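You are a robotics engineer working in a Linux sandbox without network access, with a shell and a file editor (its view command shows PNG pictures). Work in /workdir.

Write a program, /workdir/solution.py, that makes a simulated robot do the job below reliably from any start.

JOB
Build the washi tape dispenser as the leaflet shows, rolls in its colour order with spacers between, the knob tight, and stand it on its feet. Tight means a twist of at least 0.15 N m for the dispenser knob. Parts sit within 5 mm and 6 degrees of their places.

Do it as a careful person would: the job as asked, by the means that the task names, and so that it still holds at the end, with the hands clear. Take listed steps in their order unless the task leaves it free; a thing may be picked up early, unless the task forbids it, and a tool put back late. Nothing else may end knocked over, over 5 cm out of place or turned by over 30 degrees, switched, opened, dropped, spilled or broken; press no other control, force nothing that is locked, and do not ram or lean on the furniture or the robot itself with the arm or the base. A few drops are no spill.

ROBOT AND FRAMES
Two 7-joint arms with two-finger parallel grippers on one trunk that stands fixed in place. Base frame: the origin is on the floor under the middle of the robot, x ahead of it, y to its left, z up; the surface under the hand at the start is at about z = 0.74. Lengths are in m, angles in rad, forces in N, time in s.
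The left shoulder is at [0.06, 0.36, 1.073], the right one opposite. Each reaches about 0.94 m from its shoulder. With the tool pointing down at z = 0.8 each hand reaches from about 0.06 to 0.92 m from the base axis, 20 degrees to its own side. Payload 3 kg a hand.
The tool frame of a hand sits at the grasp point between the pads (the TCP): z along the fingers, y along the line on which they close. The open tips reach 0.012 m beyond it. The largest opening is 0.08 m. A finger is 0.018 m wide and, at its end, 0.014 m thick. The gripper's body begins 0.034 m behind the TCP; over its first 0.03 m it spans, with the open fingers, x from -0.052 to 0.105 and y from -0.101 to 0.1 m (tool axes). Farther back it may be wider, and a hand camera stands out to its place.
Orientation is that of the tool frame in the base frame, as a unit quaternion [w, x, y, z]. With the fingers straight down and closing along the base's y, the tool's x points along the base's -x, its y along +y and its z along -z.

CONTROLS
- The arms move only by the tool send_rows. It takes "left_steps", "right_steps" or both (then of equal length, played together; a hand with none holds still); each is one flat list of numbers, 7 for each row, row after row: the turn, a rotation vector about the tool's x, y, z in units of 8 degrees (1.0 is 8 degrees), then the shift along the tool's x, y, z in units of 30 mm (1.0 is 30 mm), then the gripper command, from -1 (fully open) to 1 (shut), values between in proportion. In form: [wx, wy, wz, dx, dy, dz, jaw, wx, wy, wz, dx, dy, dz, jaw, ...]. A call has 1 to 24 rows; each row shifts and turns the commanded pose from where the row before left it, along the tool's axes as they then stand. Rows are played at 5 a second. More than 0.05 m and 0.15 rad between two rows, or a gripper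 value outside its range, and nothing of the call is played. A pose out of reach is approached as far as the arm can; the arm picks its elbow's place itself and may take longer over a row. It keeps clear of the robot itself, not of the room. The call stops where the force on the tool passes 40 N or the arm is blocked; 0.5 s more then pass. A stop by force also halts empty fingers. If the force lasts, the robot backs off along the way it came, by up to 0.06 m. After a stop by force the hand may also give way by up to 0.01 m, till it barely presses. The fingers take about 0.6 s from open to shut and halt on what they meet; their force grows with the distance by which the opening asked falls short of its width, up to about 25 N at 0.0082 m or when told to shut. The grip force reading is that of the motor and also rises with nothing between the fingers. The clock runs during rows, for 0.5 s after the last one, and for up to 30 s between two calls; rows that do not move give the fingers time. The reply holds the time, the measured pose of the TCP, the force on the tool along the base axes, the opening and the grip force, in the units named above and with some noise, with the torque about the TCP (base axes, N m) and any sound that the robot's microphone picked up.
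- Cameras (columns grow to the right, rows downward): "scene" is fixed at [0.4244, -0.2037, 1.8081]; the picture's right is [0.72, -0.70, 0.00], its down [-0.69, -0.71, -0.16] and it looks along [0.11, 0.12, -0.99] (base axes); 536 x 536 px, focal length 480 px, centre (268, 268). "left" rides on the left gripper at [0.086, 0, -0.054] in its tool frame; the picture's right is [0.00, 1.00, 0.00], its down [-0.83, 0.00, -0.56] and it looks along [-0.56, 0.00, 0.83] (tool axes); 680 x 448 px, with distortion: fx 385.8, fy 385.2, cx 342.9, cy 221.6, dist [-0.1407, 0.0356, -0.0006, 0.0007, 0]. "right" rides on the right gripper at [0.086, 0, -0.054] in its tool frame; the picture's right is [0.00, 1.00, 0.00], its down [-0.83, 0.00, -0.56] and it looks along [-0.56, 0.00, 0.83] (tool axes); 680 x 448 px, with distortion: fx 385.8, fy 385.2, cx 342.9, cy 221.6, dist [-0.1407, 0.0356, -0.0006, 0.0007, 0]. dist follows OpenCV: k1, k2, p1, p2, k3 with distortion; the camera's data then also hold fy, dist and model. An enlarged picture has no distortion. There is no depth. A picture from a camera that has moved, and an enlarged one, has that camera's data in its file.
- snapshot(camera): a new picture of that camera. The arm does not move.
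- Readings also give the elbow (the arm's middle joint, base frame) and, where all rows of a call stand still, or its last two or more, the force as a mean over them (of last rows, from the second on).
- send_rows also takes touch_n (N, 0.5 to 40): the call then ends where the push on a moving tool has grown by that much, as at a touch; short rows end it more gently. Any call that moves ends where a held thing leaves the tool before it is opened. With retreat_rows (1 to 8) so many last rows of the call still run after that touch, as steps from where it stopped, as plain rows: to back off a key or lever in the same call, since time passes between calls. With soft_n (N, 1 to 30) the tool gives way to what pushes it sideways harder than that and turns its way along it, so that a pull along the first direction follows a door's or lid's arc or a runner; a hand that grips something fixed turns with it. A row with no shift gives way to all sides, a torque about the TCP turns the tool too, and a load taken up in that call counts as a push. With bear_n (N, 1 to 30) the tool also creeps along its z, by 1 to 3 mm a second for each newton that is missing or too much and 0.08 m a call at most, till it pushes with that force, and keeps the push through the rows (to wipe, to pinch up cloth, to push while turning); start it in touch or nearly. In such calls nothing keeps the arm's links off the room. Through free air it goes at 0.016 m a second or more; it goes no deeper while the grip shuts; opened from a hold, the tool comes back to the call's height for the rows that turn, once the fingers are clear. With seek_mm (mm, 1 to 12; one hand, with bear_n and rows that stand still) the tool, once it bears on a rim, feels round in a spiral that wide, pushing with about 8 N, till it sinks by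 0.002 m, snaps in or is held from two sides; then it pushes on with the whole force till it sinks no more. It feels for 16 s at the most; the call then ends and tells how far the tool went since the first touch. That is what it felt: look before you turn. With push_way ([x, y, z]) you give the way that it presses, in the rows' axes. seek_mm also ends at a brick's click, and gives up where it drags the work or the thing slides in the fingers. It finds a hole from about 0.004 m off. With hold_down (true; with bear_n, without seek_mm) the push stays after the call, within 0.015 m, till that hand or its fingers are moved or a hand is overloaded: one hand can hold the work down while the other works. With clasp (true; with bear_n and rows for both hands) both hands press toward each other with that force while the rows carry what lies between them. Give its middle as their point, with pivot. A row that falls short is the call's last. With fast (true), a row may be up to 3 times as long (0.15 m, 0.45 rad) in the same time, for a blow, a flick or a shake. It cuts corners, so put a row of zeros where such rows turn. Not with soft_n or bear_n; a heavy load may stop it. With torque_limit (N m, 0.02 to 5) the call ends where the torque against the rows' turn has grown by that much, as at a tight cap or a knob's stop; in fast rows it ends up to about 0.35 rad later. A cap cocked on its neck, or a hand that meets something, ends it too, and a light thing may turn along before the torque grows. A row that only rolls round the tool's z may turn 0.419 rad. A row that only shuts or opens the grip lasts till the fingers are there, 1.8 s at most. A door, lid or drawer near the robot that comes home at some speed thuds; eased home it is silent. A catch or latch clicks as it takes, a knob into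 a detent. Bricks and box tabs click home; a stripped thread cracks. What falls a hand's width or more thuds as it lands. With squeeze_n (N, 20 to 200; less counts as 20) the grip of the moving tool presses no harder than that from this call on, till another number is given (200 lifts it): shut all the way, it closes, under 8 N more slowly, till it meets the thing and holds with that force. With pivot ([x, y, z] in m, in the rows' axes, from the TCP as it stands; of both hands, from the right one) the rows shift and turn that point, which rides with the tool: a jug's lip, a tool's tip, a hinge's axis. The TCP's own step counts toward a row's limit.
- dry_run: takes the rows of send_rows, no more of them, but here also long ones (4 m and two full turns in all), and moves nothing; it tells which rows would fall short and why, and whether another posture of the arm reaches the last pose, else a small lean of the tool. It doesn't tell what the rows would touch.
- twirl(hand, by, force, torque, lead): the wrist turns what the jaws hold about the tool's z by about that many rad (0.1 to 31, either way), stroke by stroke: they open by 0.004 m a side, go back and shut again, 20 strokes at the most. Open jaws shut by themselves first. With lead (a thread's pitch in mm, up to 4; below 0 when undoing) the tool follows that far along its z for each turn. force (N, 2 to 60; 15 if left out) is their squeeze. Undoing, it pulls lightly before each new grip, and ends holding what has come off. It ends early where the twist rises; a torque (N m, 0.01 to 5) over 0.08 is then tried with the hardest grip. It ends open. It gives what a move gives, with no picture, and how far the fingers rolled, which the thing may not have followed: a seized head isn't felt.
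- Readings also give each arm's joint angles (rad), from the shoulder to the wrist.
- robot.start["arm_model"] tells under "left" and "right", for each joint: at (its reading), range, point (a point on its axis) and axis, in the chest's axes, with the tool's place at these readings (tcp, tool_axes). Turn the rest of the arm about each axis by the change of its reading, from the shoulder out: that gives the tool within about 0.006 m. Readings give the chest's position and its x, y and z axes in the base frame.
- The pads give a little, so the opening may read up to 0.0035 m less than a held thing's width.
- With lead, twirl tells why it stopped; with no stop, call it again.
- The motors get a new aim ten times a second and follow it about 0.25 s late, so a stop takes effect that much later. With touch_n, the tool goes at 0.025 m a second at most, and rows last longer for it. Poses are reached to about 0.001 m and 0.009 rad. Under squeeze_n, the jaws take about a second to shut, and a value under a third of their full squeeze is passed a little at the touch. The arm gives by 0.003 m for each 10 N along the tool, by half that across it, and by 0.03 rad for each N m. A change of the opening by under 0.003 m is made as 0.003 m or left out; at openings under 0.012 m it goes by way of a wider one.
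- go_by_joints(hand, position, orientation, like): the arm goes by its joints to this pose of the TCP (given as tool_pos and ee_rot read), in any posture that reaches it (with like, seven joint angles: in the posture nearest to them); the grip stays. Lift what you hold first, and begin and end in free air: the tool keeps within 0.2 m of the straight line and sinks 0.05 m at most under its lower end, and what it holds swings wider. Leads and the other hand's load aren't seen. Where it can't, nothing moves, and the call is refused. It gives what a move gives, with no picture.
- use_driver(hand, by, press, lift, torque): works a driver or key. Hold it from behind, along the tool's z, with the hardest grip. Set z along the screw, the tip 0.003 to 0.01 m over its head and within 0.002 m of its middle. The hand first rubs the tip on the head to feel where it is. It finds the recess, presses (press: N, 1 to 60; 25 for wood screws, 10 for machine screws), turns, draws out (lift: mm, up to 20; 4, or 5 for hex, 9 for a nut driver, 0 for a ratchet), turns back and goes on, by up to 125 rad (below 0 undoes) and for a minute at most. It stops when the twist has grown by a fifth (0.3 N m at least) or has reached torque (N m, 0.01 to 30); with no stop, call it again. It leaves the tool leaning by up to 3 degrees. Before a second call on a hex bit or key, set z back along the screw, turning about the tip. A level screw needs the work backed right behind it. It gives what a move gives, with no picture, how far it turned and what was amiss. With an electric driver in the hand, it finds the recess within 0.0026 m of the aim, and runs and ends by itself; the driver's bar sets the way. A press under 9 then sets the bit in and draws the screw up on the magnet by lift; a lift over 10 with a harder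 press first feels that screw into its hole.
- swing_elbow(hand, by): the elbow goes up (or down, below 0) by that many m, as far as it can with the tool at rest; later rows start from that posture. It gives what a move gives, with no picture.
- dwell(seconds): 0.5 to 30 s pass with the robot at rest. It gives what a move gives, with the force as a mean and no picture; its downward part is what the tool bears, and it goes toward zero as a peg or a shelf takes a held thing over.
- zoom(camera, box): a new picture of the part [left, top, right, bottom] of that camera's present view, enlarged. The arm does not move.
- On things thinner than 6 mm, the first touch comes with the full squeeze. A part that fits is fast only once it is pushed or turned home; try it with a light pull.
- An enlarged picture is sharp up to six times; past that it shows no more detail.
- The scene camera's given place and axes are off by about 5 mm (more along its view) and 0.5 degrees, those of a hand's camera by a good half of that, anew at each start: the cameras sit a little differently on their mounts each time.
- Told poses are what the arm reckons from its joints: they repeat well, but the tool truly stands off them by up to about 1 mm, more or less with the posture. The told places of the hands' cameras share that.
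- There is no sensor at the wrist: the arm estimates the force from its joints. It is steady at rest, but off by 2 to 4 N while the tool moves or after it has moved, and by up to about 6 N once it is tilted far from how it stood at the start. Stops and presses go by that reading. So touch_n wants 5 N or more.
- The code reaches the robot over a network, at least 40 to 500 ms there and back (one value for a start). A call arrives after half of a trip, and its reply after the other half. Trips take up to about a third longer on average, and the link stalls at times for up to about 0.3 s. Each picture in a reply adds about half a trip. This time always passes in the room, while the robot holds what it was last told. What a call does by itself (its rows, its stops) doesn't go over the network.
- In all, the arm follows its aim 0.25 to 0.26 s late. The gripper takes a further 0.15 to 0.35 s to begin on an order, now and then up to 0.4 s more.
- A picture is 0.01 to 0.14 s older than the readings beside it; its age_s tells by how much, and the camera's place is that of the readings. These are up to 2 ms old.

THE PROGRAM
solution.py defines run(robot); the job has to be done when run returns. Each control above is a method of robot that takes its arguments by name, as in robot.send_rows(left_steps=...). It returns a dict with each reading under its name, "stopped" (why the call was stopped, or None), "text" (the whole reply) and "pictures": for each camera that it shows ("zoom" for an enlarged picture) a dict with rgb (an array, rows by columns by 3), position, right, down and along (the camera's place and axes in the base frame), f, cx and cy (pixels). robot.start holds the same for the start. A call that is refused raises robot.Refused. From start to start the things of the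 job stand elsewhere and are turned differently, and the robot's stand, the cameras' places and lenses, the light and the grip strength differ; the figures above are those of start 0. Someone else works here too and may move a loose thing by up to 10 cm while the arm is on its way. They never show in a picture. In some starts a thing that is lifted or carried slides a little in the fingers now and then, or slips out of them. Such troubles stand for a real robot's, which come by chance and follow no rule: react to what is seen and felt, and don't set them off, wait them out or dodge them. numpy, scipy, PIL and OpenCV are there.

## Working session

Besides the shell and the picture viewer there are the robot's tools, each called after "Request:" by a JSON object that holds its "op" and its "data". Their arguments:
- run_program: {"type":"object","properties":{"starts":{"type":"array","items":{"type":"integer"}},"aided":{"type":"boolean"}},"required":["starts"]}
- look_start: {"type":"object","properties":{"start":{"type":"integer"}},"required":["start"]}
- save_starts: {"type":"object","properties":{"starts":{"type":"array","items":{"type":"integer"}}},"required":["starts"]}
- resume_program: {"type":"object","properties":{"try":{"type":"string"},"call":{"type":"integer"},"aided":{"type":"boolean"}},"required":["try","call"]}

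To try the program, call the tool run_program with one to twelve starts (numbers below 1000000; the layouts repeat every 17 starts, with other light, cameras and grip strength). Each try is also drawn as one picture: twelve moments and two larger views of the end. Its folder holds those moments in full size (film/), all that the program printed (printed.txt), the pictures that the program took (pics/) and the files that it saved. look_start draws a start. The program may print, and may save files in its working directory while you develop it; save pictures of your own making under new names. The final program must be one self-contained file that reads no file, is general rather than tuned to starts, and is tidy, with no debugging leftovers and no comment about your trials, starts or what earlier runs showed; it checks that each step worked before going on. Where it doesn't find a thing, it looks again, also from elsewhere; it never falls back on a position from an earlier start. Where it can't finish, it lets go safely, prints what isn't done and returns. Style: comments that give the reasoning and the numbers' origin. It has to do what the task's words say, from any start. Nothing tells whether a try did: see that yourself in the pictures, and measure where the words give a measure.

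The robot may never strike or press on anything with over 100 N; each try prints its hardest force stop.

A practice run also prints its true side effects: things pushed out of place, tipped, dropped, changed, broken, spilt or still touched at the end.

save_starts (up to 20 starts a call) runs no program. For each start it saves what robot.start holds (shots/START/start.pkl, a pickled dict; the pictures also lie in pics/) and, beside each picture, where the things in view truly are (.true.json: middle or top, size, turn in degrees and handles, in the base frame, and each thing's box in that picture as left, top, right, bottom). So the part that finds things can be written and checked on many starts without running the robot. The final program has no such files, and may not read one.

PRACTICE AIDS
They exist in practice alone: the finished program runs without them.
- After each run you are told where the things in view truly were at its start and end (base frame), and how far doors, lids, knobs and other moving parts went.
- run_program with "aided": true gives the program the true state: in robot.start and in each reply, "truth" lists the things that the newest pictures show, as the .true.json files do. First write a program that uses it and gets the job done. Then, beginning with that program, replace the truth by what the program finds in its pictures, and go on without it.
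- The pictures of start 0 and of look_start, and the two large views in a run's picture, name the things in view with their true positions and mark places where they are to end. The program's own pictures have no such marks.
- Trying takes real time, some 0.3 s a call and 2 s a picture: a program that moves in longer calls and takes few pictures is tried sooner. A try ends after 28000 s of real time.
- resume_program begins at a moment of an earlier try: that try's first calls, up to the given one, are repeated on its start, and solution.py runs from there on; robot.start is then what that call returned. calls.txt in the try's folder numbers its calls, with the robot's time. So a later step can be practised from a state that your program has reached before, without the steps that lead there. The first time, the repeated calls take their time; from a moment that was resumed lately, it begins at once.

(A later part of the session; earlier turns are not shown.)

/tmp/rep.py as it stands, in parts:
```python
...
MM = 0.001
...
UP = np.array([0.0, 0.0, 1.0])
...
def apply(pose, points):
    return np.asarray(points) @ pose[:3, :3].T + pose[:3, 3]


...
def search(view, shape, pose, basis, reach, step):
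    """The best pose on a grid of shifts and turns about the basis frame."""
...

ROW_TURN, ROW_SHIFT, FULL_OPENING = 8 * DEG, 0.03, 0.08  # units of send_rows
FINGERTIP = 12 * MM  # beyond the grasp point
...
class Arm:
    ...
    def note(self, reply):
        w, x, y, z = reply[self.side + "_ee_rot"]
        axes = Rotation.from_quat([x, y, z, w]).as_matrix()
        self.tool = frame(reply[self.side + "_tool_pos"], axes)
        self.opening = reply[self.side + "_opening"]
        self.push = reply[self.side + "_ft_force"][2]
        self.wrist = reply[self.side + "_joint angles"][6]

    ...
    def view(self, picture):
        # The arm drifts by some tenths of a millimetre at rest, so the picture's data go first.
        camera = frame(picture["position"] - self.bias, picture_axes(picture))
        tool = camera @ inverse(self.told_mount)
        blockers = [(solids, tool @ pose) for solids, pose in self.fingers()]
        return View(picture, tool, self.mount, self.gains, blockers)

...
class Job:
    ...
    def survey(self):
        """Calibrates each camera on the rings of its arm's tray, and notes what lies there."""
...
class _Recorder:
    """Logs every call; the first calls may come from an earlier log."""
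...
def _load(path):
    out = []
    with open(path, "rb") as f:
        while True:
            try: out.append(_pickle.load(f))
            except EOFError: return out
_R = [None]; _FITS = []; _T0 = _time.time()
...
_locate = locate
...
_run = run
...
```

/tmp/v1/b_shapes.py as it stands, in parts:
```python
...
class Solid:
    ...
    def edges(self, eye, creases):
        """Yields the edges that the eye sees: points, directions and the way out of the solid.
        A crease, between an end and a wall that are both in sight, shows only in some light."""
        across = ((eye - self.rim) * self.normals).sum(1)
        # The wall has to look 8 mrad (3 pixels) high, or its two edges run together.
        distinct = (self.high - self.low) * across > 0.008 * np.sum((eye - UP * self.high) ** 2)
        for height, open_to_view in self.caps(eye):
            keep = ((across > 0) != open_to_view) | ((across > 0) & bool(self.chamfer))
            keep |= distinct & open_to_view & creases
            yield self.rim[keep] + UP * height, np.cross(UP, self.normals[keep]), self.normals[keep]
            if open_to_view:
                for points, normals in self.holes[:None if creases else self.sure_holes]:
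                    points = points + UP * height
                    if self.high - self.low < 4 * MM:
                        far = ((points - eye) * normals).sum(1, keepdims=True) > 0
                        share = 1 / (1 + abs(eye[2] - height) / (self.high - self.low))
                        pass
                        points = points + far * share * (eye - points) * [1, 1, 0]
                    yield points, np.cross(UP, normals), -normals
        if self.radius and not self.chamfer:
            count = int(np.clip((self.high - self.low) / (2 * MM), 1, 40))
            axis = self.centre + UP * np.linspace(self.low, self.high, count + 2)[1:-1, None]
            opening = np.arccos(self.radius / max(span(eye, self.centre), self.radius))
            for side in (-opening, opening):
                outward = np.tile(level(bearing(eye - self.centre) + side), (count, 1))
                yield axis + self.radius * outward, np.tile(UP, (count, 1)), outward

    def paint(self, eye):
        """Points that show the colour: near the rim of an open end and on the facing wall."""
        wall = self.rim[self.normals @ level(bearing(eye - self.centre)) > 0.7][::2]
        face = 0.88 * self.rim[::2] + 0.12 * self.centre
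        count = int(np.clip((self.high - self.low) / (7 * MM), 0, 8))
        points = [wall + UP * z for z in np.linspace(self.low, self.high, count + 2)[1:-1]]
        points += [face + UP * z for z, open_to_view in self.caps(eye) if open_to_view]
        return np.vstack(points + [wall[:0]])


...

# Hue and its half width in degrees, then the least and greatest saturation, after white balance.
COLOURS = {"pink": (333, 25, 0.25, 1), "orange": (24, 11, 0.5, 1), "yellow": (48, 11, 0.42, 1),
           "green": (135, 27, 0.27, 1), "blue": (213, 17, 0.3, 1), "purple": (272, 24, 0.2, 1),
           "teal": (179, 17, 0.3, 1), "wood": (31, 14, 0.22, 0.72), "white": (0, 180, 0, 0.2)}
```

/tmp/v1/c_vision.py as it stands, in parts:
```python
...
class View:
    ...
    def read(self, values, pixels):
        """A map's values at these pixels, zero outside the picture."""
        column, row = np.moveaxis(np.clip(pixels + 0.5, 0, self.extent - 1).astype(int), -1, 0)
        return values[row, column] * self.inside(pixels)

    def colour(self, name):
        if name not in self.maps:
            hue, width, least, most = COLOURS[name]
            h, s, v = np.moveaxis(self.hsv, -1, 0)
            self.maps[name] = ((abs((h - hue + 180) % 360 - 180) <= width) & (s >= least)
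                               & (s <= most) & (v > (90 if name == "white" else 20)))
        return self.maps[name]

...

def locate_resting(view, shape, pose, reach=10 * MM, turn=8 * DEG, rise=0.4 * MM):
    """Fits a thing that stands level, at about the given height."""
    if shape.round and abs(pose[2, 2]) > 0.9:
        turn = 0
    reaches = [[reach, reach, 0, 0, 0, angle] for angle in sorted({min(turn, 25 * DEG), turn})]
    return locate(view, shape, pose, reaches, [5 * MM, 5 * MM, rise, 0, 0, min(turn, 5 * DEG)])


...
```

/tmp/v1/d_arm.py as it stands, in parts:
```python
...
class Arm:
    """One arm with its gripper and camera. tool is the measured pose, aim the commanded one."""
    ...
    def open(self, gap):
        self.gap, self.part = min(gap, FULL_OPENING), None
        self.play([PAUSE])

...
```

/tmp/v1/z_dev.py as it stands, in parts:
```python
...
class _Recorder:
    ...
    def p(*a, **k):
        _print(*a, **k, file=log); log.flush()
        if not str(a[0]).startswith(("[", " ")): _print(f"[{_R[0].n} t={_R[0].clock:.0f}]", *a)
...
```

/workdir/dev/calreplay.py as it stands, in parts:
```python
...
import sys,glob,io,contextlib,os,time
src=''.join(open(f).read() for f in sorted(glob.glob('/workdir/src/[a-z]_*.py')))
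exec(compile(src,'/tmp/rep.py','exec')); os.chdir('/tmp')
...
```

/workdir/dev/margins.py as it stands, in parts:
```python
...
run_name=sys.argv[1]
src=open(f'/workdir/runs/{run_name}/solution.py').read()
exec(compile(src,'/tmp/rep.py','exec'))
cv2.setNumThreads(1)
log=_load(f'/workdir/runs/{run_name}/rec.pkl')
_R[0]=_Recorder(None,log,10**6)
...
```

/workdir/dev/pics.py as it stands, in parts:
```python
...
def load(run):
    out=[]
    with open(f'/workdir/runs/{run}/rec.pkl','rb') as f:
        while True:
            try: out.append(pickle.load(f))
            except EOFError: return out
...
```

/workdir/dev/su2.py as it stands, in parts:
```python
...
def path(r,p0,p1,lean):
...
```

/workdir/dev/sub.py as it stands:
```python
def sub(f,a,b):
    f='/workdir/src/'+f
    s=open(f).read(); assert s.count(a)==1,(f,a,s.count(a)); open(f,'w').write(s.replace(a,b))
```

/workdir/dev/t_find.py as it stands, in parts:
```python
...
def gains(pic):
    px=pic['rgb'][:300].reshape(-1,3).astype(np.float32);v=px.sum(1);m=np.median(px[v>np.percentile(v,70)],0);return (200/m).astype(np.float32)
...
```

Request:
{"op": "save_starts", "data": {"starts": [260,261,262,263,264,265,266,267,268,269,270,271,272,273,274,275,276,277,278,279]}}

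```text
shots/260: start.pkl, pics/000_scene.true.json, pics/000_right.true.json, pics/000_left.true.json
shots/261: start.pkl, pics/000_scene.true.json, pics/000_right.true.json, pics/000_left.true.json
shots/262: start.pkl, pics/000_scene.true.json, pics/000_right.true.json, pics/000_left.true.json
shots/263: start.pkl, pics/000_scene.true.json, pics/000_right.true.json, pics/000_left.true.json
shots/264: start.pkl, pics/000_scene.true.json, pics/000_right.true.json, pics/000_left.true.json
shots/265: start.pkl, pics/000_scene.true.json, pics/000_right.true.json, pics/000_left.true.json
shots/266: start.pkl, pics/000_scene.true.json, pics/000_right.true.json, pics/000_left.true.json
shots/267: start.pkl, pics/000_scene.true.json, pics/000_right.true.json, pics/000_left.true.json
shots/268: start.pkl, pics/000_scene.true.json, pics/000_right.true.json, pics/000_left.true.json
shots/269: start.pkl, pics/000_scene.true.json, pics/000_right.true.json, pics/000_left.true.json
shots/270: start.pkl, pics/000_scene.true.json, pics/000_right.true.json, pics/000_left.true.json
shots/271: start.pkl, pics/000_scene.true.json, pics/000_right.true.json, pics/000_left.true.json
shots/272: start.pkl, pics/000_scene.true.json, pics/000_right.true.json, pics/000_left.true.json
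shots/273: start.pkl, pics/000_scene.true.json, pics/000_right.true.json, pics/000_left.true.json
shots/274: start.pkl, pics/000_scene.true.json, pics/000_right.true.json, pics/000_left.true.json
shots/275: start.pkl, pics/000_scene.true.json, pics/000_right.true.json, pics/000_left.true.json
shots/276: start.pkl, pics/000_scene.true.json, pics/000_right.true.json, pics/000_left.true.json
shots/277: start.pkl, pics/000_scene.true.json, pics/000_right.true.json, pics/000_left.true.json
shots/278: start.pkl, pics/000_scene.true.json, pics/000_right.true.json, pics/000_left.true.json
shots/279: start.pkl, pics/000_scene.true.json, pics/000_right.true.json, pics/000_left.true.json
```

Request:
{"op": "save_starts", "data": {"starts": [280,281,282,283,284,285,286,287,288,289,290,291,292,293,294,295,296,297,298,299]}}

```text
shots/280: start.pkl, pics/000_scene.true.json, pics/000_right.true.json, pics/000_left.true.json
shots/281: start.pkl, pics/000_scene.true.json, pics/000_right.true.json, pics/000_left.true.json
shots/282: start.pkl, pics/000_scene.true.json, pics/000_right.true.json, pics/000_left.true.json
shots/283: start.pkl, pics/000_scene.true.json, pics/000_right.true.json, pics/000_left.true.json
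shots/284: start.pkl, pics/000_scene.true.json, pics/000_right.true.json, pics/000_left.true.json
shots/285: start.pkl, pics/000_scene.true.json, pics/000_right.true.json, pics/000_left.true.json
shots/286: start.pkl, pics/000_scene.true.json, pics/000_right.true.json, pics/000_left.true.json
shots/287: start.pkl, pics/000_scene.true.json, pics/000_right.true.json, pics/000_left.true.json
shots/288: start.pkl, pics/000_scene.true.json, pics/000_right.true.json, pics/000_left.true.json
shots/289: start.pkl, pics/000_scene.true.json, pics/000_right.true.json, pics/000_left.true.json
shots/290: start.pkl, pics/000_scene.true.json, pics/000_right.true.json, pics/000_left.true.json
shots/291: start.pkl, pics/000_scene.true.json, pics/000_right.true.json, pics/000_left.true.json
shots/292: start.pkl, pics/000_scene.true.json, pics/000_right.true.json, pics/000_left.true.json
shots/293: start.pkl, pics/000_scene.true.json, pics/000_right.true.json, pics/000_left.true.json
shots/294: start.pkl, pics/000_scene.true.json, pics/000_right.true.json, pics/000_left.true.json
shots/295: start.pkl, pics/000_scene.true.json, pics/000_right.true.json, pics/000_left.true.json
shots/296: start.pkl, pics/000_scene.true.json, pics/000_right.true.json, pics/000_left.true.json
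shots/297: start.pkl, pics/000_scene.true.json, pics/000_right.true.json, pics/000_left.true.json
shots/298: start.pkl, pics/000_scene.true.json, pics/000_right.true.json, pics/000_left.true.json
shots/299: start.pkl, pics/000_scene.true.json, pics/000_right.true.json, pics/000_left.true.json
```

```bash
cat /tmp/marg.log; df -h /workdir /tmp | cat
```

```text
023_start102 214 352 353
023_start101 213 354 355
023_start104 216 360 361
023_start103 212 352 353
023_start105 211 346 347
023_start106 217 352 353
023_start107 217 373 374
023_start108 207 341 342
023_start109 211 349 350
023_start110 212 354 355
023_start111 211 349 350
023_start112 216 355 356
026_start113 213 350 351
026_start115 212 337 338
026_start114 221 395 396
026_start116 212 364 365
026_start117 213 356 357
026_start118 211 348 349
026_start119 213 358 359
026_start121 213 353 354
026_start120 216 372 373
026_start122 213 361 362
026_start123 217 358 359
026_start124 214 373 374
031_start137 215 369 370
031_start139 212 347 348
031_start138 209 354 355
031_start140 209 347 348
031_start141 223 373 374
031_start143 215 356 357
031_start142 221 373 374
031_start144 212 342 343
031_start145 212 349 350
031_start146 213 361 362
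031_start147 213 341 342
031_start148 219 371 372
Filesystem      Size  Used Avail Use% Mounted on
/dev/vda        252G  9.8G   72G  13% /
/dev/vda        252G  9.8G   72G  13% /
```

```bash
cd /workdir
cat > dev/margins2.py <<'E'
import glob,pickle,numpy as np,collections
src=''.join(open(f).read() for f in sorted(glob.glob('/workdir/src/[ab]_*.py'))); exec(src)
np.set_printoptions(precision=2,suppress=True,sign=' ',floatmode='fixed',linewidth=200)
D=collections.defaultdict(list)
for f in sorted(glob.glob('/tmp/marg/*.pkl')):
    for n,caller,colour,sc,q,c,hsv in pickle.load(open(f,'rb')):
        if sc is None: continue
        hue=COLOURS[colour][0]; dh=(hsv[0]-hue+180)%360-180
        w,lo,hi=COLOURS[colour][1:]
        D[colour].append((f[-7:-4],n,caller,c,np.median(dh),np.median(hsv[1]),np.median(hsv[2])))
for colour,r in D.items():
    print(colour,COLOURS[colour],len(r))
    a=np.array([x[3:] for x in r])
    for i,name in enumerate(('share','dhue','sat','val')):
        lo,hi=a[:,i].argmin(),a[:,i].argmax()
        print('   ',name,np.percentile(a[:,i],[0,1,10,50,90,99,100]),r[lo][:3],r[hi][:3])
E
python dev/margins2.py
```

```text
pink (333, 25, 0.25, 1) 654
    share [ 0.82  0.88  0.91  0.95  1.00  1.00  1.00] ('118', 55, 'is_seated') ('101', 15, 'find')
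    dhue [-9.16 -6.85  3.13  9.43 14.09 18.00 18.92] ('114', 286, 'measure_held') ('123', 0, 'find')
    sat [ 0.38  0.41  0.44  0.46  0.49  0.52  0.53] ('113', 0, 'find') ('123', 241, 'fit_fallen')
    val [ 103.22  113.12  139.41  184.56  218.31  234.71  267.65] ('111', 13, 'calibrate') ('144', 13, 'calibrate')
orange (24, 11, 0.5, 1) 436
    share [ 0.69  0.85  0.91  0.95  1.00  1.00  1.00] ('121', 80, 'measure_held') ('101', 13, 'calibrate')
    dhue [-0.42 -0.12  1.20  2.54  3.76  5.18  6.59] ('111', 0, 'find') ('143', 13, 'calibrate')
    sat [ 0.58  0.60  0.63  0.67  0.70  0.72  0.74] ('120', 0, 'find') ('123', 71, 'look_again')
    val [ 110.96  130.89  164.03  201.48  232.06  244.30  274.06] ('111', 13, 'calibrate') ('144', 13, 'calibrate')
yellow (48, 11, 0.42, 1) 436
    share [ 0.71  0.80  0.88  0.91  0.95  0.99  1.00] ('111', 104, 'measure_held') ('106', 13, 'calibrate')
    dhue [-3.59 -3.31 -2.33 -0.75  1.60  3.87  6.19] ('124', 13, 'calibrate') ('114', 144, 'measure_held')
    sat [ 0.53  0.60  0.65  0.70  0.75  0.78  0.80] ('113', 0, 'find') ('105', 13, 'calibrate')
    val [ 126.35  143.15  167.12  197.92  232.86  259.12  274.71] ('111', 13, 'calibrate') ('117', 13, 'calibrate')
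green (135, 27, 0.27, 1) 435
    share [ 0.79  0.86  0.91  0.95  1.00  1.00  1.00] ('140', 13, 'calibrate') ('101', 13, 'calibrate')
    dhue [-20.25 -17.91 -13.46  -9.38  -2.39   5.96   9.37] ('105', 13, 'calibrate') ('114', 171, 'measure_held')
    sat [ 0.36  0.37  0.39  0.41  0.45  0.48  0.50] ('118', 0, 'find') ('103', 136, 'measure_held')
    val [  99.91  111.83  131.88  158.60  186.12  204.96  221.57] ('143', 137, 'measure_held') ('121', 13, 'calibrate')
blue (213, 17, 0.3, 1) 436
    share [ 0.90  0.91  0.94  1.00  1.00  1.00  1.00] ('118', 155, 'measure_held') ('101', 0, 'find')
    dhue [-2.21 -2.05 -1.20  0.44  2.15  3.24  3.90] ('116', 13, 'calibrate') ('137', 15, 'calibrate')
    sat [ 0.42  0.46  0.52  0.57  0.62  0.66  0.67] ('123', 0, 'find') ('103', 162, 'measure_held')
    val [  93.72  110.40  138.43  162.98  187.97  203.60  219.55] ('111', 13, 'calibrate') ('144', 13, 'calibrate')
purple (272, 24, 0.2, 1) 442
    share [ 0.76  0.81  0.88  0.93  0.95  0.99  1.00] ('140', 13, 'calibrate') ('103', 0, 'find')
    dhue [-19.46 -17.61  -9.47  -1.86   1.94   6.71   8.36] ('114', 226, 'measure_held') ('123', 3, 'find')
    sat [ 0.34  0.35  0.38  0.41  0.45  0.48  0.49] ('141', 0, 'find') ('114', 231, 'is_seated')
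    val [ 101.57  118.07  142.61  173.99  199.04  220.37  235.14] ('111', 13, 'calibrate') ('121', 13, 'calibrate')
white (0, 180, 0, 0.2) 2141
    share [ 0.50  0.79  1.00  1.00  1.00  1.00  1.00] ('148', 168, 'measure_held') ('101', 0, 'find')
    dhue [-172.00 -167.03 -155.85   32.12   52.35  127.01  159.52] ('118', 18, 'find') ('106', 30, 'find')
    sat [ 0.01  0.01  0.02  0.05  0.11  0.18  0.20] ('105', 0, 'find') ('103', 97, 'measure_held')
    val [ 114.07  131.68  155.08  189.75  222.69  246.63  270.76] ('124', 105, 'measure_held') ('104', 3, 'find')
teal (179, 17, 0.3, 1) 291
    share [ 0.60  0.63  0.76  0.89  0.98  1.00  1.00] ('102', 222, 'close_up') ('101', 194, 'measure_held')
    dhue [-9.42 -7.88 -5.26 -1.79  2.29  6.16 11.74] ('123', 15, 'find') ('103', 225, 'close_up')
    sat [ 0.40  0.42  0.45  0.49  0.54  0.59  0.64] ('142', 225, 'close_up') ('114', 238, 'measure_held')
    val [  57.28   67.68   97.17  137.02  160.92  181.91  218.21] ('113', 202, 'measure_held') ('117', 215, 'is_seated')
wood (31, 14, 0.22, 0.72) 867
    share [ 0.81  0.88  0.95  1.00  1.00  1.00  1.00] ('103', 227, 'measure_held') ('101', 30, 'find')
    dhue [-1.05 -0.41  0.52  2.59  5.08  7.32  8.66] ('143', 206, 'close_up') ('145', 220, 'measure_held')
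    sat [ 0.27  0.29  0.37  0.42  0.46  0.50  0.52] ('148', 246, 'measure_held') ('140', 196, 'close_up')
    val [  73.32   79.87   92.54  143.68  181.59  216.55  222.47] ('143', 293, 'stroke') ('121', 52, 'see_axle')
```

```bash
cd /workdir; cat > dev/light.py <<'E'
"""dev: light of saved and recorded starts: tint of the fingers after white balance"""
import sys,glob,pickle,types,os
src=''.join(open(f).read() for f in sorted(glob.glob('/workdir/src/[a-y]_*.py'))); exec(src)
np.set_printoptions(precision=2,suppress=True,sign=' ',floatmode='fixed',linewidth=200)
un=lambda p: dict(p,rgb=cv2.imdecode(p['rgb'],1))
S={}
for o in pickle.load(open('/tmp/bore.pkl','rb')):
    s=dict(o['start']); s['pictures']={k:un(p) for k,p in s['pictures'].items()}; S[int(o['run'][-3:])]=s
for k in range(200,300): S[k]=pickle.load(open(f'shots/{k}/start.pkl','rb'))
out={}
for k,s in S.items():
    row=[]
    for side in('right','left'):
        arm=Arm(types.SimpleNamespace(start=s),side); im=s['pictures'][side]['rgb'].astype(float)
        img=im*arm.gains
        # bluest patch among the bright-ish pixels of the finger region
        reg=cv2.blur(np.concatenate([img[385:445,:130],img[385:445,-130:]],1),(7,7)).reshape(-1,3); reg=reg[reg.max(1)>90]
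        tint=(reg[:,2]-reg[:,0])/reg.max(1)
        top=cv2.blur(img[:300],(9,9)).reshape(-1,3); top=top[(top.min(1)>90)]; t2=(top[:,2]-top[:,0])/top.max(1)
        grey=cv2.cvtColor(s['pictures'][side]['rgb'],cv2.COLOR_RGB2GRAY).astype(np.float32)
        noise=np.median(abs(grey-cv2.GaussianBlur(grey,(0,0),1)))*arm.gains.mean()
        row+=[np.percentile(tint,90),np.percentile(t2,97),arm.gains.mean(),arm.gains[2]/arm.gains[0],noise,(im.max(2)>=254).mean()]
    out[k]=np.array(row)
pickle.dump(out,open('/tmp/light.pkl','wb'))
known=[k for k in out if k<200]; new=[k for k in out if k>=200]
for i,name in enumerate([a+b for a in 'RL' for b in(' finger tint',' cloth tint',' gain',' b/r',' noise',' clipped')]):
    a=sorted(known,key=lambda k:out[k][i]); b=sorted(new,key=lambda k:out[k][i]); f=lambda ks:' '.join(f'{k}:{out[k][i]:.2f}' for k in ks)
    print(name,'| known',f(a[:1]+a[-3:]),'| new',f(b[:2]),'..',f(b[-5:]))
E
python dev/light.py
```

```text
R finger tint | known 118:0.08 105:0.26 114:0.29 148:0.31 | new 286:0.02 213:0.04 .. 214:0.24 216:0.24 267:0.24 201:0.29 244:0.30
R cloth tint | known 111:0.08 103:0.20 117:0.21 148:0.26 | new 286:0.05 202:0.06 .. 241:0.18 219:0.19 244:0.20 201:0.22 216:0.22
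R gain | known 142:0.84 121:1.41 104:1.45 148:1.47 | new 283:0.87 226:0.91 .. 228:1.38 267:1.39 274:1.41 271:1.49 239:1.50
R b/r | known 106:0.94 148:1.27 145:1.28 104:1.35 | new 215:0.94 286:0.94 .. 299:1.25 228:1.25 265:1.26 293:1.27 287:1.33
R noise | known 115:0.53 108:1.51 112:1.63 103:1.64 | new 202:0.46 236:0.48 .. 261:1.57 275:1.59 228:1.64 235:1.64 200:1.73
R clipped | known 101:0.00 118:0.03 115:0.07 142:0.16 | new 200:0.00 203:0.00 .. 226:0.02 220:0.02 293:0.04 250:0.04 283:0.09
L finger tint | known 102:0.02 148:0.25 103:0.25 114:0.25 | new 211:0.01 213:0.01 .. 224:0.19 216:0.20 244:0.22 240:0.23 201:0.26
L cloth tint | known 143:0.05 148:0.16 103:0.16 114:0.17 | new 266:0.05 202:0.05 .. 244:0.16 201:0.17 269:0.17 230:0.17 216:0.19
L gain | known 143:0.80 103:1.48 108:1.52 109:1.55 | new 230:0.79 258:0.84 .. 276:1.51 293:1.53 287:1.54 201:1.57 278:1.59
L b/r | known 101:0.92 104:1.20 105:1.26 137:1.29 | new 215:0.85 231:0.90 .. 277:1.24 224:1.24 270:1.25 262:1.29 202:1.32
L noise | known 115:0.46 108:1.55 103:1.94 124:1.95 | new 263:0.46 289:0.47 .. 203:1.49 260:1.56 236:1.71 273:1.81 218:1.96
L clipped | known 103:0.00 115:0.04 111:0.04 143:0.13 | new 201:0.00 208:0.00 .. 224:0.08 241:0.08 215:0.08 258:0.11 230:0.22
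```

```bash
cd /workdir; rm -rf /tmp/v0; cp -r src /tmp/v0
python - <<'E'
for d in('/tmp/v0','/tmp/v1','/tmp/v2'):
    s=open(d+'/b_shapes.py').read()
    old=s[s.index('# Hue and its half width'):]
    new='''# Hue and its half width in degrees, then the least and greatest saturation, after white balance.
# White is either colourless or, in shade, has this bluish tint.
COLOURS = {"pink": (338, 26, 0.25, 1), "orange": (25, 11, 0.48, 1), "yellow": (48, 11, 0.42, 1),
           "green": (130, 30, 0.27, 1), "blue": (213, 17, 0.3, 1), "purple": (267, 28, 0.2, 1),
           "teal": (179, 17, 0.3, 1), "wood": (32, 14, 0.2, 0.72), "white": (215, 45, 0, 0.32)}


'''
    open(d+'/b_shapes.py','w').write(s.replace(old,new))
    s=open(d+'/c_vision.py').read()
    old='''            self.maps[name] = ((abs((h - hue + 180) % 360 - 180) <= width) & (s >= least)
                               & (s <= most) & (v > (90 if name == "white" else 20)))
'''
    new='''            tinted = (abs((h - hue + 180) % 360 - 180) <= width) & (s >= least) & (s <= most)
            self.maps[name] = (tinted | (s <= 0.2)) & (v > 90) if name == "white" else tinted & (v > 20)
'''
    assert old in s; open(d+'/c_vision.py','w').write(s.replace(old,new))
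E
export OMP_NUM_THREADS=1 OPENBLAS_NUM_THREADS=1
for sl in 0,0,0 0,0,6 4,0,3 -2,0,1; do for v in v0 v1 v2; do echo "$v $sl"; done; done | xargs -P 2 -L 1 sh -c 'python dev/bore.py /tmp/$0 $1 > /tmp/o_$0_$1 2>&1'; for f in /tmp/o_v*; do echo "== $f ($(wc -l < $f))"; tail -n 7 $f; done
```

```text
== /tmp/o_v0_-2,0,1 (2)
026_start114 70 q 0.81 was 0.73 [-1.1 -0.1  5.6] [-0.6 -0.2] was [-3.1, -0.1, 9.1] [-3.9, 0.0]
q [ 0.72  0.73  0.77  0.84] median [ 0.02 -0.00 -0.43 -0.60 -0.16] mad [ 0.54  0.19  0.63  0.16  0.23]
== /tmp/o_v0_0,0,0 (5)
026_start114 70 q 0.82 was 0.73 [-1.1 -0.1  5.6] [-0.6 -0.2] was [-3.1, -0.1, 9.1] [-3.9, 0.0]
026_start116 174 q 0.71 was 0.76 [ 0.7  0.0 -0.0] [-0.6 -0.4] was [0.5, 0.0, 0.1] [-0.4, -0.3]
026_start124 79 q 0.73 was 0.84 [-3.1 -0.0  2.9] [-3.9  0.1] was [-0.7, 0.0, -0.7] [-0.7, 0.0]
031_start142 65 q 0.69 was 0.74 [-0.2 -0.0 -0.0] [-0.5 -0.3] was [-0.1, 0.0, -0.1] [-0.6, -0.1]
q [ 0.69  0.73  0.77  0.83] median [-0.14 -0.00 -0.30 -0.49 -0.16] mad [ 0.51  0.20  0.63  0.18  0.21]
== /tmp/o_v0_0,0,6 (7)
023_start104 173 q 0.84 was 0.83 [ 1.6 -0.6 -1.1] [-0.9 -0.5] was [1.4, -0.6, -0.9] [-0.7, -0.4]
026_start114 70 q 0.82 was 0.73 [-1.2 -0.1  5.7] [-0.6 -0.2] was [-3.1, -0.1, 9.1] [-3.9, 0.0]
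026_start116 174 q 0.72 was 0.76 [ 0.9  0.0 -0.2] [-0.7 -0.4] was [0.5, 0.0, 0.1] [-0.4, -0.3]
026_start124 79 q 0.73 was 0.84 [-3.1 -0.0  2.9] [-3.8  0.1] was [-0.7, 0.0, -0.7] [-0.7, 0.0]
026_start124 105 q 0.73 was 0.86 [-3.3 -0.0  3.3] [-3.5  0.2] was [-0.9, 0.1, -0.3] [-0.3, -0.0]
026_start124 131 q 0.73 was 0.85 [-2.8 -0.0  2.9] [-3.5  0.4] was [-0.3, 0.1, -0.8] [-0.4, 0.2]
q [ 0.72  0.73  0.77  0.83] median [-0.02 -0.01 -0.40 -0.59 -0.18] mad [ 0.55  0.21  0.72  0.17  0.24]
== /tmp/o_v0_4,0,3 (10)
026_start124 105 q 0.73 was 0.86 [-3.3 -0.0  3.3] [-3.5  0.2] was [-0.9, 0.1, -0.3] [-0.3, -0.0]
026_start124 131 q 0.73 was 0.85 [-2.8 -0.0  2.9] [-3.5  0.4] was [-0.3, 0.1, -0.8] [-0.4, 0.2]
026_start124 157 q 0.73 was 0.83 [-2.4  0.0  3.2] [-3.7 -0.5] was [-0.2, 0.1, -0.3] [-0.4, -0.6]
026_start124 183 q 0.73 was 0.86 [-2.8  0.0  3.2] [-3.8 -0.1] was [-0.6, 0.1, -0.2] [-0.5, -0.3]
031_start142 65 q 0.69 was 0.74 [-0.2 -0.0 -0.1] [-0.5 -0.3] was [-0.1, 0.0, -0.1] [-0.6, -0.1]
031_start148 70 q 0.70 was 0.68 [-3.3 -0.1  3.0] [-3.6  0.1] was [-3.1, -0.2, 2.9] [-3.7, 0.1]
q [ 0.69  0.73  0.75  0.83] median [-0.14 -0.00 -0.30 -0.51 -0.18] mad [ 0.54  0.21  0.70  0.17  0.22]
== /tmp/o_v1_-2,0,1 (4)
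023_start111 143 q 0.90 was 0.86 [-1.7  0.1  0.5] [-0.3  0.1] was [-1.4, 0.1, 0.2] [-0.5, -0.1]
026_start114 70 q 0.93 was 0.73 [-1.3 -0.1  5.8] [-0.5 -0.0] was [-3.1, -0.1, 9.1] [-3.9, 0.0]
031_start140 89 q 0.70 was 0.76 [-0.6  0.0 -0.9] [-0.4  0.2] was [-0.4, 0.0, -1.1] [-0.5, 0.1]
q [ 0.70  0.76  0.80  0.87] median [-0.21 -0.02 -0.29 -0.52 -0.06] mad [ 0.55  0.18  0.60  0.16  0.20]
== /tmp/o_v1_0,0,0 (4)
023_start111 143 q 0.90 was 0.86 [-1.7  0.1  0.5] [-0.3  0.1] was [-1.4, 0.1, 0.2] [-0.5, -0.1]
026_start114 70 q 0.93 was 0.73 [-1.3 -0.1  5.8] [-0.5 -0.0] was [-3.1, -0.1, 9.1] [-3.9, 0.0]
031_start140 89 q 0.69 was 0.76 [-0.7  0.0 -0.8] [-0.3  0.2] was [-0.4, 0.0, -1.1] [-0.5, 0.1]
q [ 0.69  0.77  0.80  0.87] median [-0.31 -0.02 -0.21 -0.45 -0.06] mad [ 0.52  0.18  0.59  0.17  0.19]
== /tmp/o_v1_0,0,6 (4)
023_start111 143 q 0.90 was 0.86 [-1.7  0.1  0.5] [-0.3  0.1] was [-1.4, 0.1, 0.2] [-0.5, -0.1]
026_start114 70 q 0.95 was 0.73 [-1.3 -0.1  5.9] [-0.5 -0.0] was [-3.1, -0.1, 9.1] [-3.9, 0.0]
031_start140 89 q 0.69 was 0.76 [-0.6  0.0 -0.9] [-0.4  0.2] was [-0.4, 0.0, -1.1] [-0.5, 0.1]
q [ 0.69  0.76  0.79  0.87] median [-0.24 -0.02 -0.28 -0.51 -0.07] mad [ 0.54  0.19  0.60  0.17  0.20]
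== /tmp/o_v1_4,0,3 (4)
023_start111 143 q 0.90 was 0.86 [-1.8  0.1  0.6] [-0.3  0.1] was [-1.4, 0.1, 0.2] [-0.5, -0.1]
026_start114 70 q 0.95 was 0.73 [-1.3 -0.1  5.9] [-0.5 -0.0] was [-3.1, -0.1, 9.1] [-3.9, 0.0]
031_start140 89 q 0.69 was 0.76 [-0.7  0.0 -0.8] [-0.4  0.2] was [-0.4, 0.0, -1.1] [-0.5, 0.1]
q [ 0.69  0.77  0.80  0.87] median [-0.32 -0.02 -0.20 -0.45 -0.07] mad [ 0.56  0.19  0.61  0.16  0.19]
== /tmp/o_v2_-2,0,1 (5)
023_start104 173 q 0.83 was 0.83 [ 1.7 -0.6 -1.2] [-0.8 -0.4] was [1.4, -0.6, -0.9] [-0.7, -0.4]
026_start114 70 q 0.93 was 0.73 [-1.1 -0.1  5.6] [-0.6 -0.1] was [-3.1, -0.1, 9.1] [-3.9, 0.0]
026_start115 89 q 0.71 was 0.77 [ 0.8  0.0 -1.1] [-0.4 -1.2] was [0.3, 0.0, -0.6] [-0.4, -0.5]
031_start140 89 q 0.71 was 0.76 [-0.4 -0.0 -1.1] [-0.3  0.2] was [-0.4, 0.0, -1.1] [-0.5, 0.1]
q [ 0.71  0.73  0.78  0.86] median [ 0.05 -0.02 -0.48 -0.59 -0.13] mad [ 0.55  0.20  0.64  0.17  0.22]
== /tmp/o_v2_0,0,0 (3)
026_start114 70 q 0.93 was 0.73 [-1.1 -0.1  5.6] [-0.6 -0.1] was [-3.1, -0.1, 9.1] [-3.9, 0.0]
031_start140 89 q 0.71 was 0.76 [-0.5 -0.0 -1.0] [-0.3  0.2] was [-0.4, 0.0, -1.1] [-0.5, 0.1]
q [ 0.71  0.75  0.79  0.86] median [-0.10 -0.02 -0.38 -0.50 -0.12] mad [ 0.53  0.20  0.63  0.16  0.21]
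== /tmp/o_v2_0,0,6 (5)
023_start103 123 q 0.72 was 0.84 [-0.1  0.0 -1.1] [-0.5  0.1] was [-0.5, 0.1, -0.8] [-0.3, 0.0]
023_start104 173 q 0.83 was 0.83 [ 1.7 -0.6 -1.2] [-0.9 -0.5] was [1.4, -0.6, -0.9] [-0.7, -0.4]
026_start114 70 q 0.93 was 0.73 [-1.1 -0.1  5.6] [-0.6 -0.1] was [-3.1, -0.1, 9.1] [-3.9, 0.0]
031_start140 89 q 0.71 was 0.76 [-0.4 -0.0 -1.1] [-0.4  0.2] was [-0.4, 0.0, -1.1] [-0.5, 0.1]
q [ 0.71  0.74  0.78  0.86] median [ 0.02 -0.03 -0.48 -0.59 -0.13] mad [ 0.55  0.21  0.65  0.17  0.22]
== /tmp/o_v2_4,0,3 (3)
026_start114 70 q 0.93 was 0.73 [-1.1 -0.1  5.6] [-0.6 -0.1] was [-3.1, -0.1, 9.1] [-3.9, 0.0]
031_start140 89 q 0.71 was 0.76 [-0.5 -0.0 -1.0] [-0.3  0.2] was [-0.4, 0.0, -1.1] [-0.5, 0.1]
q [ 0.71  0.75  0.78  0.86] median [-0.08 -0.02 -0.39 -0.51 -0.14] mad [ 0.55  0.21  0.64  0.16  0.23]
```

```bash
cd /workdir
python - <<'E'
import sys; sys.path.insert(0,'dev')
from sub import sub
sub('b_shapes.py','''                for points, normals in self.holes[:None if creases else self.sure_holes]:
                    yield points + UP * height, np.cross(UP, normals), -normals
''','''                for points, normals in self.holes[:None if creases else self.sure_holes]:
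                    points = self.hole_outline(points + UP * height, normals, eye)
                    yield points, np.cross(UP, normals), -normals
''')
sub('b_shapes.py','''    def paint(self, eye):
        """Points that show the colour''','''    def hole_outline(self, rim, normals, eye):
        """A deep hole shows by its dark wall. The wall of a spacer's shallow one is as bright as
        the face, so on the far side the outline is the other rim, as it appears in this face."""
        depth = self.high - self.low
        if depth > 4 * MM:
            return rim
        far = ((rim - eye) * normals).sum(1, keepdims=True) > 0
        return rim + far * (eye - rim) * [1, 1, 0] * depth / (depth + abs(eye[2] - rim[0, 2]))

    def paint(self, eye):
        """Points that show the colour''')
s=open('src/b_shapes.py').read()
sub('b_shapes.py',s[s.index('# Hue and its half width'):],'''# Hue and its half width in degrees, then the least and greatest saturation, after white balance.
# The ranges are centred on the parts' colours in light and in shade; shade tints white blue.
COLOURS = {"pink": (338, 26, 0.25, 1), "orange": (25, 11, 0.48, 1), "yellow": (48, 11, 0.42, 1),
           "green": (130, 30, 0.27, 1), "blue": (213, 17, 0.3, 1), "purple": (267, 28, 0.2, 1),
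           "teal": (179, 17, 0.3, 1), "wood": (32, 14, 0.2, 0.72), "white": (215, 45, 0, 0.32)}


''')
sub('c_vision.py','''            self.maps[name] = ((abs((h - hue + 180) % 360 - 180) <= width) & (s >= least)
                               & (s <= most) & (v > (90 if name == "white" else 20)))
''','''            match = (abs((h - hue + 180) % 360 - 180) <= width) & (s >= least) & (s <= most)
            if name == "white":  # it may have no hue to speak of, but is brighter than the trays
                match = (match | (s <= 0.2)) & (v > 90)
            self.maps[name] = match & (v > 20)
''')
E
awk 'length>100{print FILENAME": "FNR}' src/[a-y]*.py
cat > dev/cmp.py <<'E'
"""dev: cmp.py RUN : replays a run's own program and repeats each fit with the current vision code"""
import sys,io,contextlib,pickle,glob
run_name=sys.argv[1]
exec(compile(open(f'/workdir/runs/{run_name}/solution.py').read(),'/tmp/rep.py','exec'))
cv2.setNumThreads(1)
N={}; exec(''.join(open(f).read() for f in sorted(glob.glob('/workdir/src/[a-c]_*.py'))),N)
def new_solid(s):
    o=copy.copy(s); o.__class__=N['Solid']; return o
def new_shape(s):
    o=copy.copy(s); o.__class__=N['Shape']; o.solids=[new_solid(x) for x in s.solids]; return o
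log=_load(f'/workdir/runs/{run_name}/rec.pkl')
_R[0]=_Recorder(None,log,10**6)
OUT=[]
def locate(view,shape,pose,*a,**k):
    fit,q=_locate(view,shape,pose,*a,**k)
    c=sys._getframe(1); c=c.f_back if c.f_code.co_name=='locate_resting' else c
    if shape.colour in('white','wood','pink') and c.f_code.co_name!='stroke':
        if not hasattr(view,'twin'):
            view.twin=copy.copy(view); view.twin.__class__=N['View']; view.twin.maps={}
        view.twin.blockers=view.blockers
        f2,q2=N['locate'](view.twin,new_shape(shape),pose,*a,**k)
        OUT.append((_R[0].n,c.f_code.co_name,shape.colour,q,q2,(apply(f2,shape.middle)-apply(fit,shape.middle))*1e3,(apply(fit,shape.middle)-apply(pose,shape.middle))*1e3))
    return fit,q
try:
    with contextlib.redirect_stdout(io.StringIO()): _run(_R[0])
except (SystemExit,Exception) as e: print(run_name,repr(e))
pickle.dump(OUT,open(f'/tmp/cmp/{run_name}.pkl','wb')); print(run_name,len(OUT),_R[0].n,len(log))
E
mkdir -p /tmp/cmp; export OMP_NUM_THREADS=1 OPENBLAS_NUM_THREADS=1
time (printf '%s\n' 031_start148 026_start114 023_start103 031_start142 026_start124 031_start137 023_start104 031_start143 | timeout 560 xargs -P 2 -n 1 python dev/cmp.py)
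```

```text
031_start148 117 371 372
026_start114 155 395 396
023_start103 109 352 353
026_start124 117 373 374
031_start142 109 373 374
031_start137 120 369 370
023_start104 117 360 361
031_start143 106 356 357
real	3m52.887s
user	6m57.897s
sys	0m6.067s
```

```bash
cd /workdir; cat > dev/cmp2.py <<'E'
import glob,pickle,numpy as np,collections
np.set_printoptions(precision=2,suppress=True,sign=' ',floatmode='fixed',linewidth=200)
D=collections.defaultdict(list)
for f in sorted(glob.glob('/tmp/cmp/*.pkl')):
    for n,caller,colour,q,q2,d,mv in pickle.load(open(f,'rb')): D[colour,caller].append((f[-7:-4],n,q,q2,d,mv))
for k,r in sorted(D.items()):
    good=[x for x in r if x[2]>.65]; bad=[x for x in r if x[2]<=.65]
    if good:
        q=np.array([x[2:4] for x in good]); d=np.array([x[4] for x in good])
        print(k,len(good),'min q',q.min(0),'median q',np.median(q,0),'shift mean',d.mean(0),'max',abs(d).max(0))
    for x in good:
        if x[3]<.72 or abs(x[4]).max()>1.2: print('      ',x[:2],np.array(x[2:4]),x[4],x[5])
    if bad: print('   rejected',k,len(bad),'max q',np.array([x[2:4] for x in bad]).max(0),[(x[:2],round(x[3],2)) for x in bad if x[3]>.65])
E
python dev/cmp2.py
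```

```text
('pink', 'calibrate') 48 min q [ 0.97  0.97] median q [ 1.00  1.00] shift mean [ 0.00  0.00  0.00] max [ 0.00  0.00  0.00]
('pink', 'find') 38 min q [ 0.97  0.97] median q [ 0.99  0.99] shift mean [ 0.00  0.00  0.00] max [ 0.00  0.00  0.00]
   rejected ('pink', 'find') 32 max q [ 0.45  0.45] []
('pink', 'is_seated') 16 min q [ 0.93  0.93] median q [ 0.96  0.96] shift mean [ 0.00  0.00  0.00] max [ 0.00  0.00  0.00]
('pink', 'look_again') 16 min q [ 0.99  0.99] median q [ 0.99  0.99] shift mean [ 0.00  0.00  0.00] max [ 0.00  0.00  0.00]
('pink', 'measure_held') 24 min q [ 0.73  0.73] median q [ 0.90  0.90] shift mean [ 0.00 -0.00 -0.00] max [ 0.00  0.00  0.00]
('white', 'calibrate') 240 min q [ 0.97  0.96] median q [ 0.99  0.99] shift mean [-0.12  0.00  0.47] max [ 1.38  4.02  5.25]
       ('103', 28) [ 0.99  0.99] [-0.21  3.37 -0.89] [ 1.80 -6.90 -0.56]
       ('104', 31) [ 0.99  0.99] [-0.74 -0.20  1.28] [ 5.92  1.81 -7.94]
       ('104', 31) [ 0.99  0.98] [-0.48 -2.41  2.68] [ 3.83 10.79 -9.15]
       ('104', 31) [ 0.99  0.98] [-0.39 -2.87  3.06] [ 7.51 10.87 -8.75]
       ('104', 31) [ 0.99  0.99] [-0.93 -2.53  5.19] [ 3.35  6.86 -7.90]
       ('104', 31) [ 0.99  0.99] [-0.26  1.65  3.50] [-1.39  1.71 -5.43]
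       ('104', 31) [ 0.99  0.99] [-1.30  2.11  4.42] [ 0.70  1.39 -6.31]
       ('104', 31) [ 0.99  0.99] [-0.58  4.02  5.25] [-1.15 -1.38 -7.39]
       ('137', 30) [ 0.99  0.99] [ 0.37 -1.43  4.00] [-7.54 -2.63 -3.32]
       ('137', 30) [ 0.99  0.99] [ 0.23  2.86 -1.80] [-6.75 -2.01 -3.85]
       ('137', 30) [ 0.99  0.99] [ 1.38 -0.96 -1.61] [ 3.80 -4.59 -2.33]
       ('137', 30) [ 0.99  0.99] [ 1.03 -1.33 -0.66] [ 3.85 -5.14 -2.92]
       ('143', 28) [ 0.99  0.99] [ 0.37  1.59 -1.08] [-1.31 -0.18  1.07]
('white', 'find') 122 min q [ 0.87  0.63] median q [ 1.00  1.00] shift mean [ 0.22  0.06  0.00] max [ 1.39  0.57  0.00]
       ('104', 3) [ 1.00  1.00] [ 1.36  0.46  0.00] [ 0.05  0.12  0.00]
       ('104', 3) [ 0.87  0.63] [-1.32 -0.18  0.00] [-1.91 -0.43  0.00]
       ('104', 21) [ 0.99  0.99] [ 1.39  0.57  0.00] [-0.01  0.77  0.00]
   rejected ('white', 'find') 86 max q [ 0.57  0.51] []
   rejected ('white', 'fit_fallen') 14 max q [ 0.46  0.43] []
('white', 'is_seated') 40 min q [ 0.75  0.75] median q [ 0.92  0.92] shift mean [ 0.00  0.00  0.00] max [ 0.00  0.00  0.00]
   rejected ('white', 'is_seated') 3 max q [ 0.00  0.00] []
('white', 'locate_tilted') 4 min q [ 0.77  0.70] median q [ 0.90  0.86] shift mean [ 0.32  0.20 -0.06] max [ 0.78  0.41  0.90]
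       ('114', 100) [ 0.77  0.70] [ 0.05 -0.12  0.14] [-4.18  8.42 -4.29]
   rejected ('white', 'locate_tilted') 18 max q [ 0.51  0.47] []
('white', 'look_again') 42 min q [ 0.97  0.99] median q [ 0.99  0.99] shift mean [ 0.06  0.02  0.00] max [ 0.12  0.11  0.00]
('white', 'measure_held') 43 min q [ 0.68  0.76] median q [ 0.83  0.85] shift mean [ 0.00 -0.03  0.14] max [ 0.55  2.14  3.32]
       ('114', 70) [ 0.73  0.94] [-0.43 -1.83  3.31] [ 0.63  2.27 -9.26]
       ('148', 70) [ 0.68  0.85] [-0.55 -2.14  3.32] [ 0.75  2.54 -2.98]
       ('148', 115) [ 0.70  0.88] [-0.48 -2.05  3.25] [ 0.66  2.33 -2.53]
   rejected ('white', 'measure_held') 3 max q [ 0.63  0.92] [(('114', 92), np.float64(0.92)), (('148', 76), np.float64(0.89))]
('wood', 'close_up') 16 min q [ 0.71  0.71] median q [ 0.90  0.90] shift mean [ 0.00  0.00  0.00] max [ 0.00  0.00  0.00]
       ('103', 224) [ 0.71  0.71] [ 0.00  0.00  0.00] [ 0.58  0.13 -0.03]
('wood', 'find') 56 min q [ 0.65  0.65] median q [ 0.93  0.93] shift mean [ 0.02 -0.01  0.00] max [ 1.25  0.20  0.00]
       ('103', 33) [ 0.66  0.66] [ 0.00 -0.02  0.00] [-19.97  15.82   0.00]
       ('114', 30) [ 0.68  0.68] [ 0.00  0.00  0.00] [ 15.47  19.40   0.00]
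       ('114', 30) [ 0.67  0.67] [ 0.00  0.00  0.00] [ 0.47  4.48  0.00]
       ('124', 30) [ 0.67  0.66] [ 0.11 -0.18  0.00] [  8.72  12.66   0.00]
       ('142', 30) [ 0.68  0.68] [ 1.25 -0.20  0.00] [-13.51  14.55   0.00]
       ('143', 33) [ 0.65  0.65] [ 0.00  0.00  0.00] [-22.23  10.69   0.00]
   rejected ('wood', 'find') 30 max q [ 0.63  0.63] []
('wood', 'is_seated') 8 min q [ 0.94  0.94] median q [ 0.97  0.97] shift mean [ 0.00  0.00  0.00] max [ 0.00  0.00  0.00]
('wood', 'look_again') 8 min q [ 0.97  0.97] median q [ 0.98  0.98] shift mean [ 0.00  0.00  0.00] max [ 0.00  0.00  0.00]
('wood', 'measure_held') 17 min q [ 0.78  0.78] median q [ 0.87  0.87] shift mean [ 0.00 -0.00 -0.00] max [ 0.00  0.00  0.00]
('wood', 'see_axle') 26 min q [ 0.93  0.93] median q [ 0.96  0.96] shift mean [ 0.00  0.00  0.00] max [ 0.00  0.00  0.00]
```

```bash
cd /workdir; cat > dev/resurvey.py <<'E'
"""dev: resurvey.py RUN : survey of a recorded run with the current sources"""
import sys,io,contextlib,glob,re
run_name=sys.argv[1]
exec(compile(''.join(open(f).read() for f in sorted(glob.glob('/workdir/src/[a-z]_*.py'))),'/tmp/rep.py','exec'))
cv2.setNumThreads(1)
log=_load(f'/workdir/runs/{run_name}/rec.pkl')
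_R[0]=_Recorder(None,log,10**6)
def travel(self,goal):   # follow the recorded motion
    while log[_R[0].n+1][0]=='send_rows': self_n=_R[0].n=_R[0].n+1; [a.note(log[self_n][2]) for a in job.arms if a.side+'_tool_pos' in log[self_n][2]]
    self.aim=self.tool.copy()
Arm.travel=travel; Job.park=lambda s,a:None
buf=io.StringIO()
try:
    with contextlib.redirect_stdout(buf): job=Job(_R[0]); job.survey()
except (SystemExit,Exception) as e: print(run_name,repr(e))
old=open(f'/workdir/runs/{run_name}/log.txt').read()
def cal(t):
    m=re.search(r'calibrate right n=(\d+) res (\S+) mount \[(.*?)\] \[(.*?)\]',t); return np.array([float(x) for x in ' '.join(m.groups()).split()])
a,b=cal(old),cal(buf.getvalue())
print(run_name[-3:],a[0],b[0],a[1],b[1],*(b-a)[2:].round(2),re.search(r'missing (.*)',buf.getvalue()).group(1))
E
export OMP_NUM_THREADS=1 OPENBLAS_NUM_THREADS=1
time (ls runs | grep -E '^0(23|26|31)_start[0-9]+$' | timeout 570 xargs -P 2 -n 1 python dev/resurvey.py 2>&1 | tee /tmp/resurvey.txt | tail -45)
```

```text
101 29.0 29.0 0.073 0.019 0.06 0.34 -0.1 0.0 -0.8 -3.3 []
102 29.0 29.0 0.121 0.024 0.77 -0.76 -1.6 -0.1 1.3 -3.1 []
103 29.0 29.0 0.057 0.02 0.76 -0.02 -0.93 0.4 0.0 -0.6 []
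104 29.0 29.0 0.14 0.027 -0.83 0.93 1.17 0.4 -3.8 -6.4 []
105 29.0 29.0 0.101 0.016 0.35 -0.02 -0.31 -0.1 0.7 -2.2 []
106 29.0 29.0 0.147 0.022 -0.19 -0.7 0.34 0.4 2.0 -6.6 []
107 29.0 29.0 0.063 0.017 0.59 -0.38 -0.01 -1.7 1.0 -0.9 []
108 29.0 29.0 0.084 0.019 0.79 0.77 -1.31 0.3 -2.3 6.2 []
109 29.0 29.0 0.101 0.021 0.7 -0.45 -0.63 -0.9 0.0 0.3 []
110 29.0 29.0 0.064 0.022 1.18 -0.38 -0.72 -2.3 1.5 -2.3 []
111 29.0 29.0 0.089 0.019 0.67 0.17 -0.93 -1.0 -0.5 1.1 []
112 29.0 29.0 0.123 0.014 0.7 0.06 -0.02 -2.0 -0.5 1.3 []
113 29.0 29.0 0.018 0.021 0.14 -0.12 0.09 -0.4 0.4 -0.2 []
114 29.0 29.0 0.011 0.012 0.17 -0.05 0.02 -0.3 0.2 -0.2 []
115 29.0 29.0 0.022 0.025 -0.07 -0.36 0.03 0.5 0.9 0.3 []
116 29.0 29.0 0.031 0.024 0.05 0.39 0.18 -0.4 -1.2 -1.2 []
117 29.0 29.0 0.016 0.02 0.04 0.05 0.03 -0.0 -0.2 0.3 []
118 29.0 29.0 0.02 0.019 0.22 -0.03 -0.01 -0.3 0.1 0.0 []
119 29.0 29.0 0.024 0.026 -0.33 -0.36 0.04 0.7 0.6 -0.7 []
120 29.0 29.0 0.018 0.017 0.1 -0.1 0.13 -0.3 0.2 0.9 []
121 29.0 29.0 0.019 0.021 0.26 0.0 -0.02 -0.5 0.0 0.4 []
122 29.0 29.0 0.017 0.036 -0.55 -0.02 0.18 1.5 -0.5 -5.5 []
123 29.0 29.0 0.016 0.02 -0.22 -0.41 -0.02 0.7 0.7 -0.6 []
124 29.0 29.0 0.014 0.015 0.15 -0.05 0.09 -0.4 0.2 0.3 []
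137 29.0 29.0 0.024 0.02 0.35 0.17 0.18 -0.7 -0.9 0.0 []
138 29.0 29.0 0.015 0.017 0.2 0.18 0.05 -0.5 -0.7 1.1 []
139 29.0 29.0 0.02 0.021 0.23 -0.19 0.07 -0.4 0.5 0.3 []
140 29.0 29.0 0.013 0.014 0.13 -0.03 0.01 0.1 0.1 -0.1 []
141 29.0 29.0 0.019 0.021 0.19 -0.14 0.1 -0.4 0.3 -0.3 []
142 29.0 29.0 0.012 0.015 0.2 0.0 0.04 -0.3 0.0 0.0 []
143 29.0 29.0 0.015 0.015 0.25 -0.03 -0.01 -0.5 0.1 -0.3 []
144 29.0 29.0 0.025 0.022 0.07 -0.03 0.22 -0.4 -0.1 -0.8 []
145 29.0 29.0 0.024 0.032 0.33 -0.01 -0.03 0.3 0.2 0.0 []
146 29.0 29.0 0.016 0.021 -0.28 -0.09 -0.07 1.0 0.2 -0.7 []
147 29.0 29.0 0.022 0.024 0.17 0.02 0.06 -0.4 0.0 -0.4 []
148 29.0 29.0 0.014 0.016 0.08 -0.2 -0.03 0.1 0.8 -1.0 []
real	2m14.775s
user	4m12.296s
sys	0m11.053s
```

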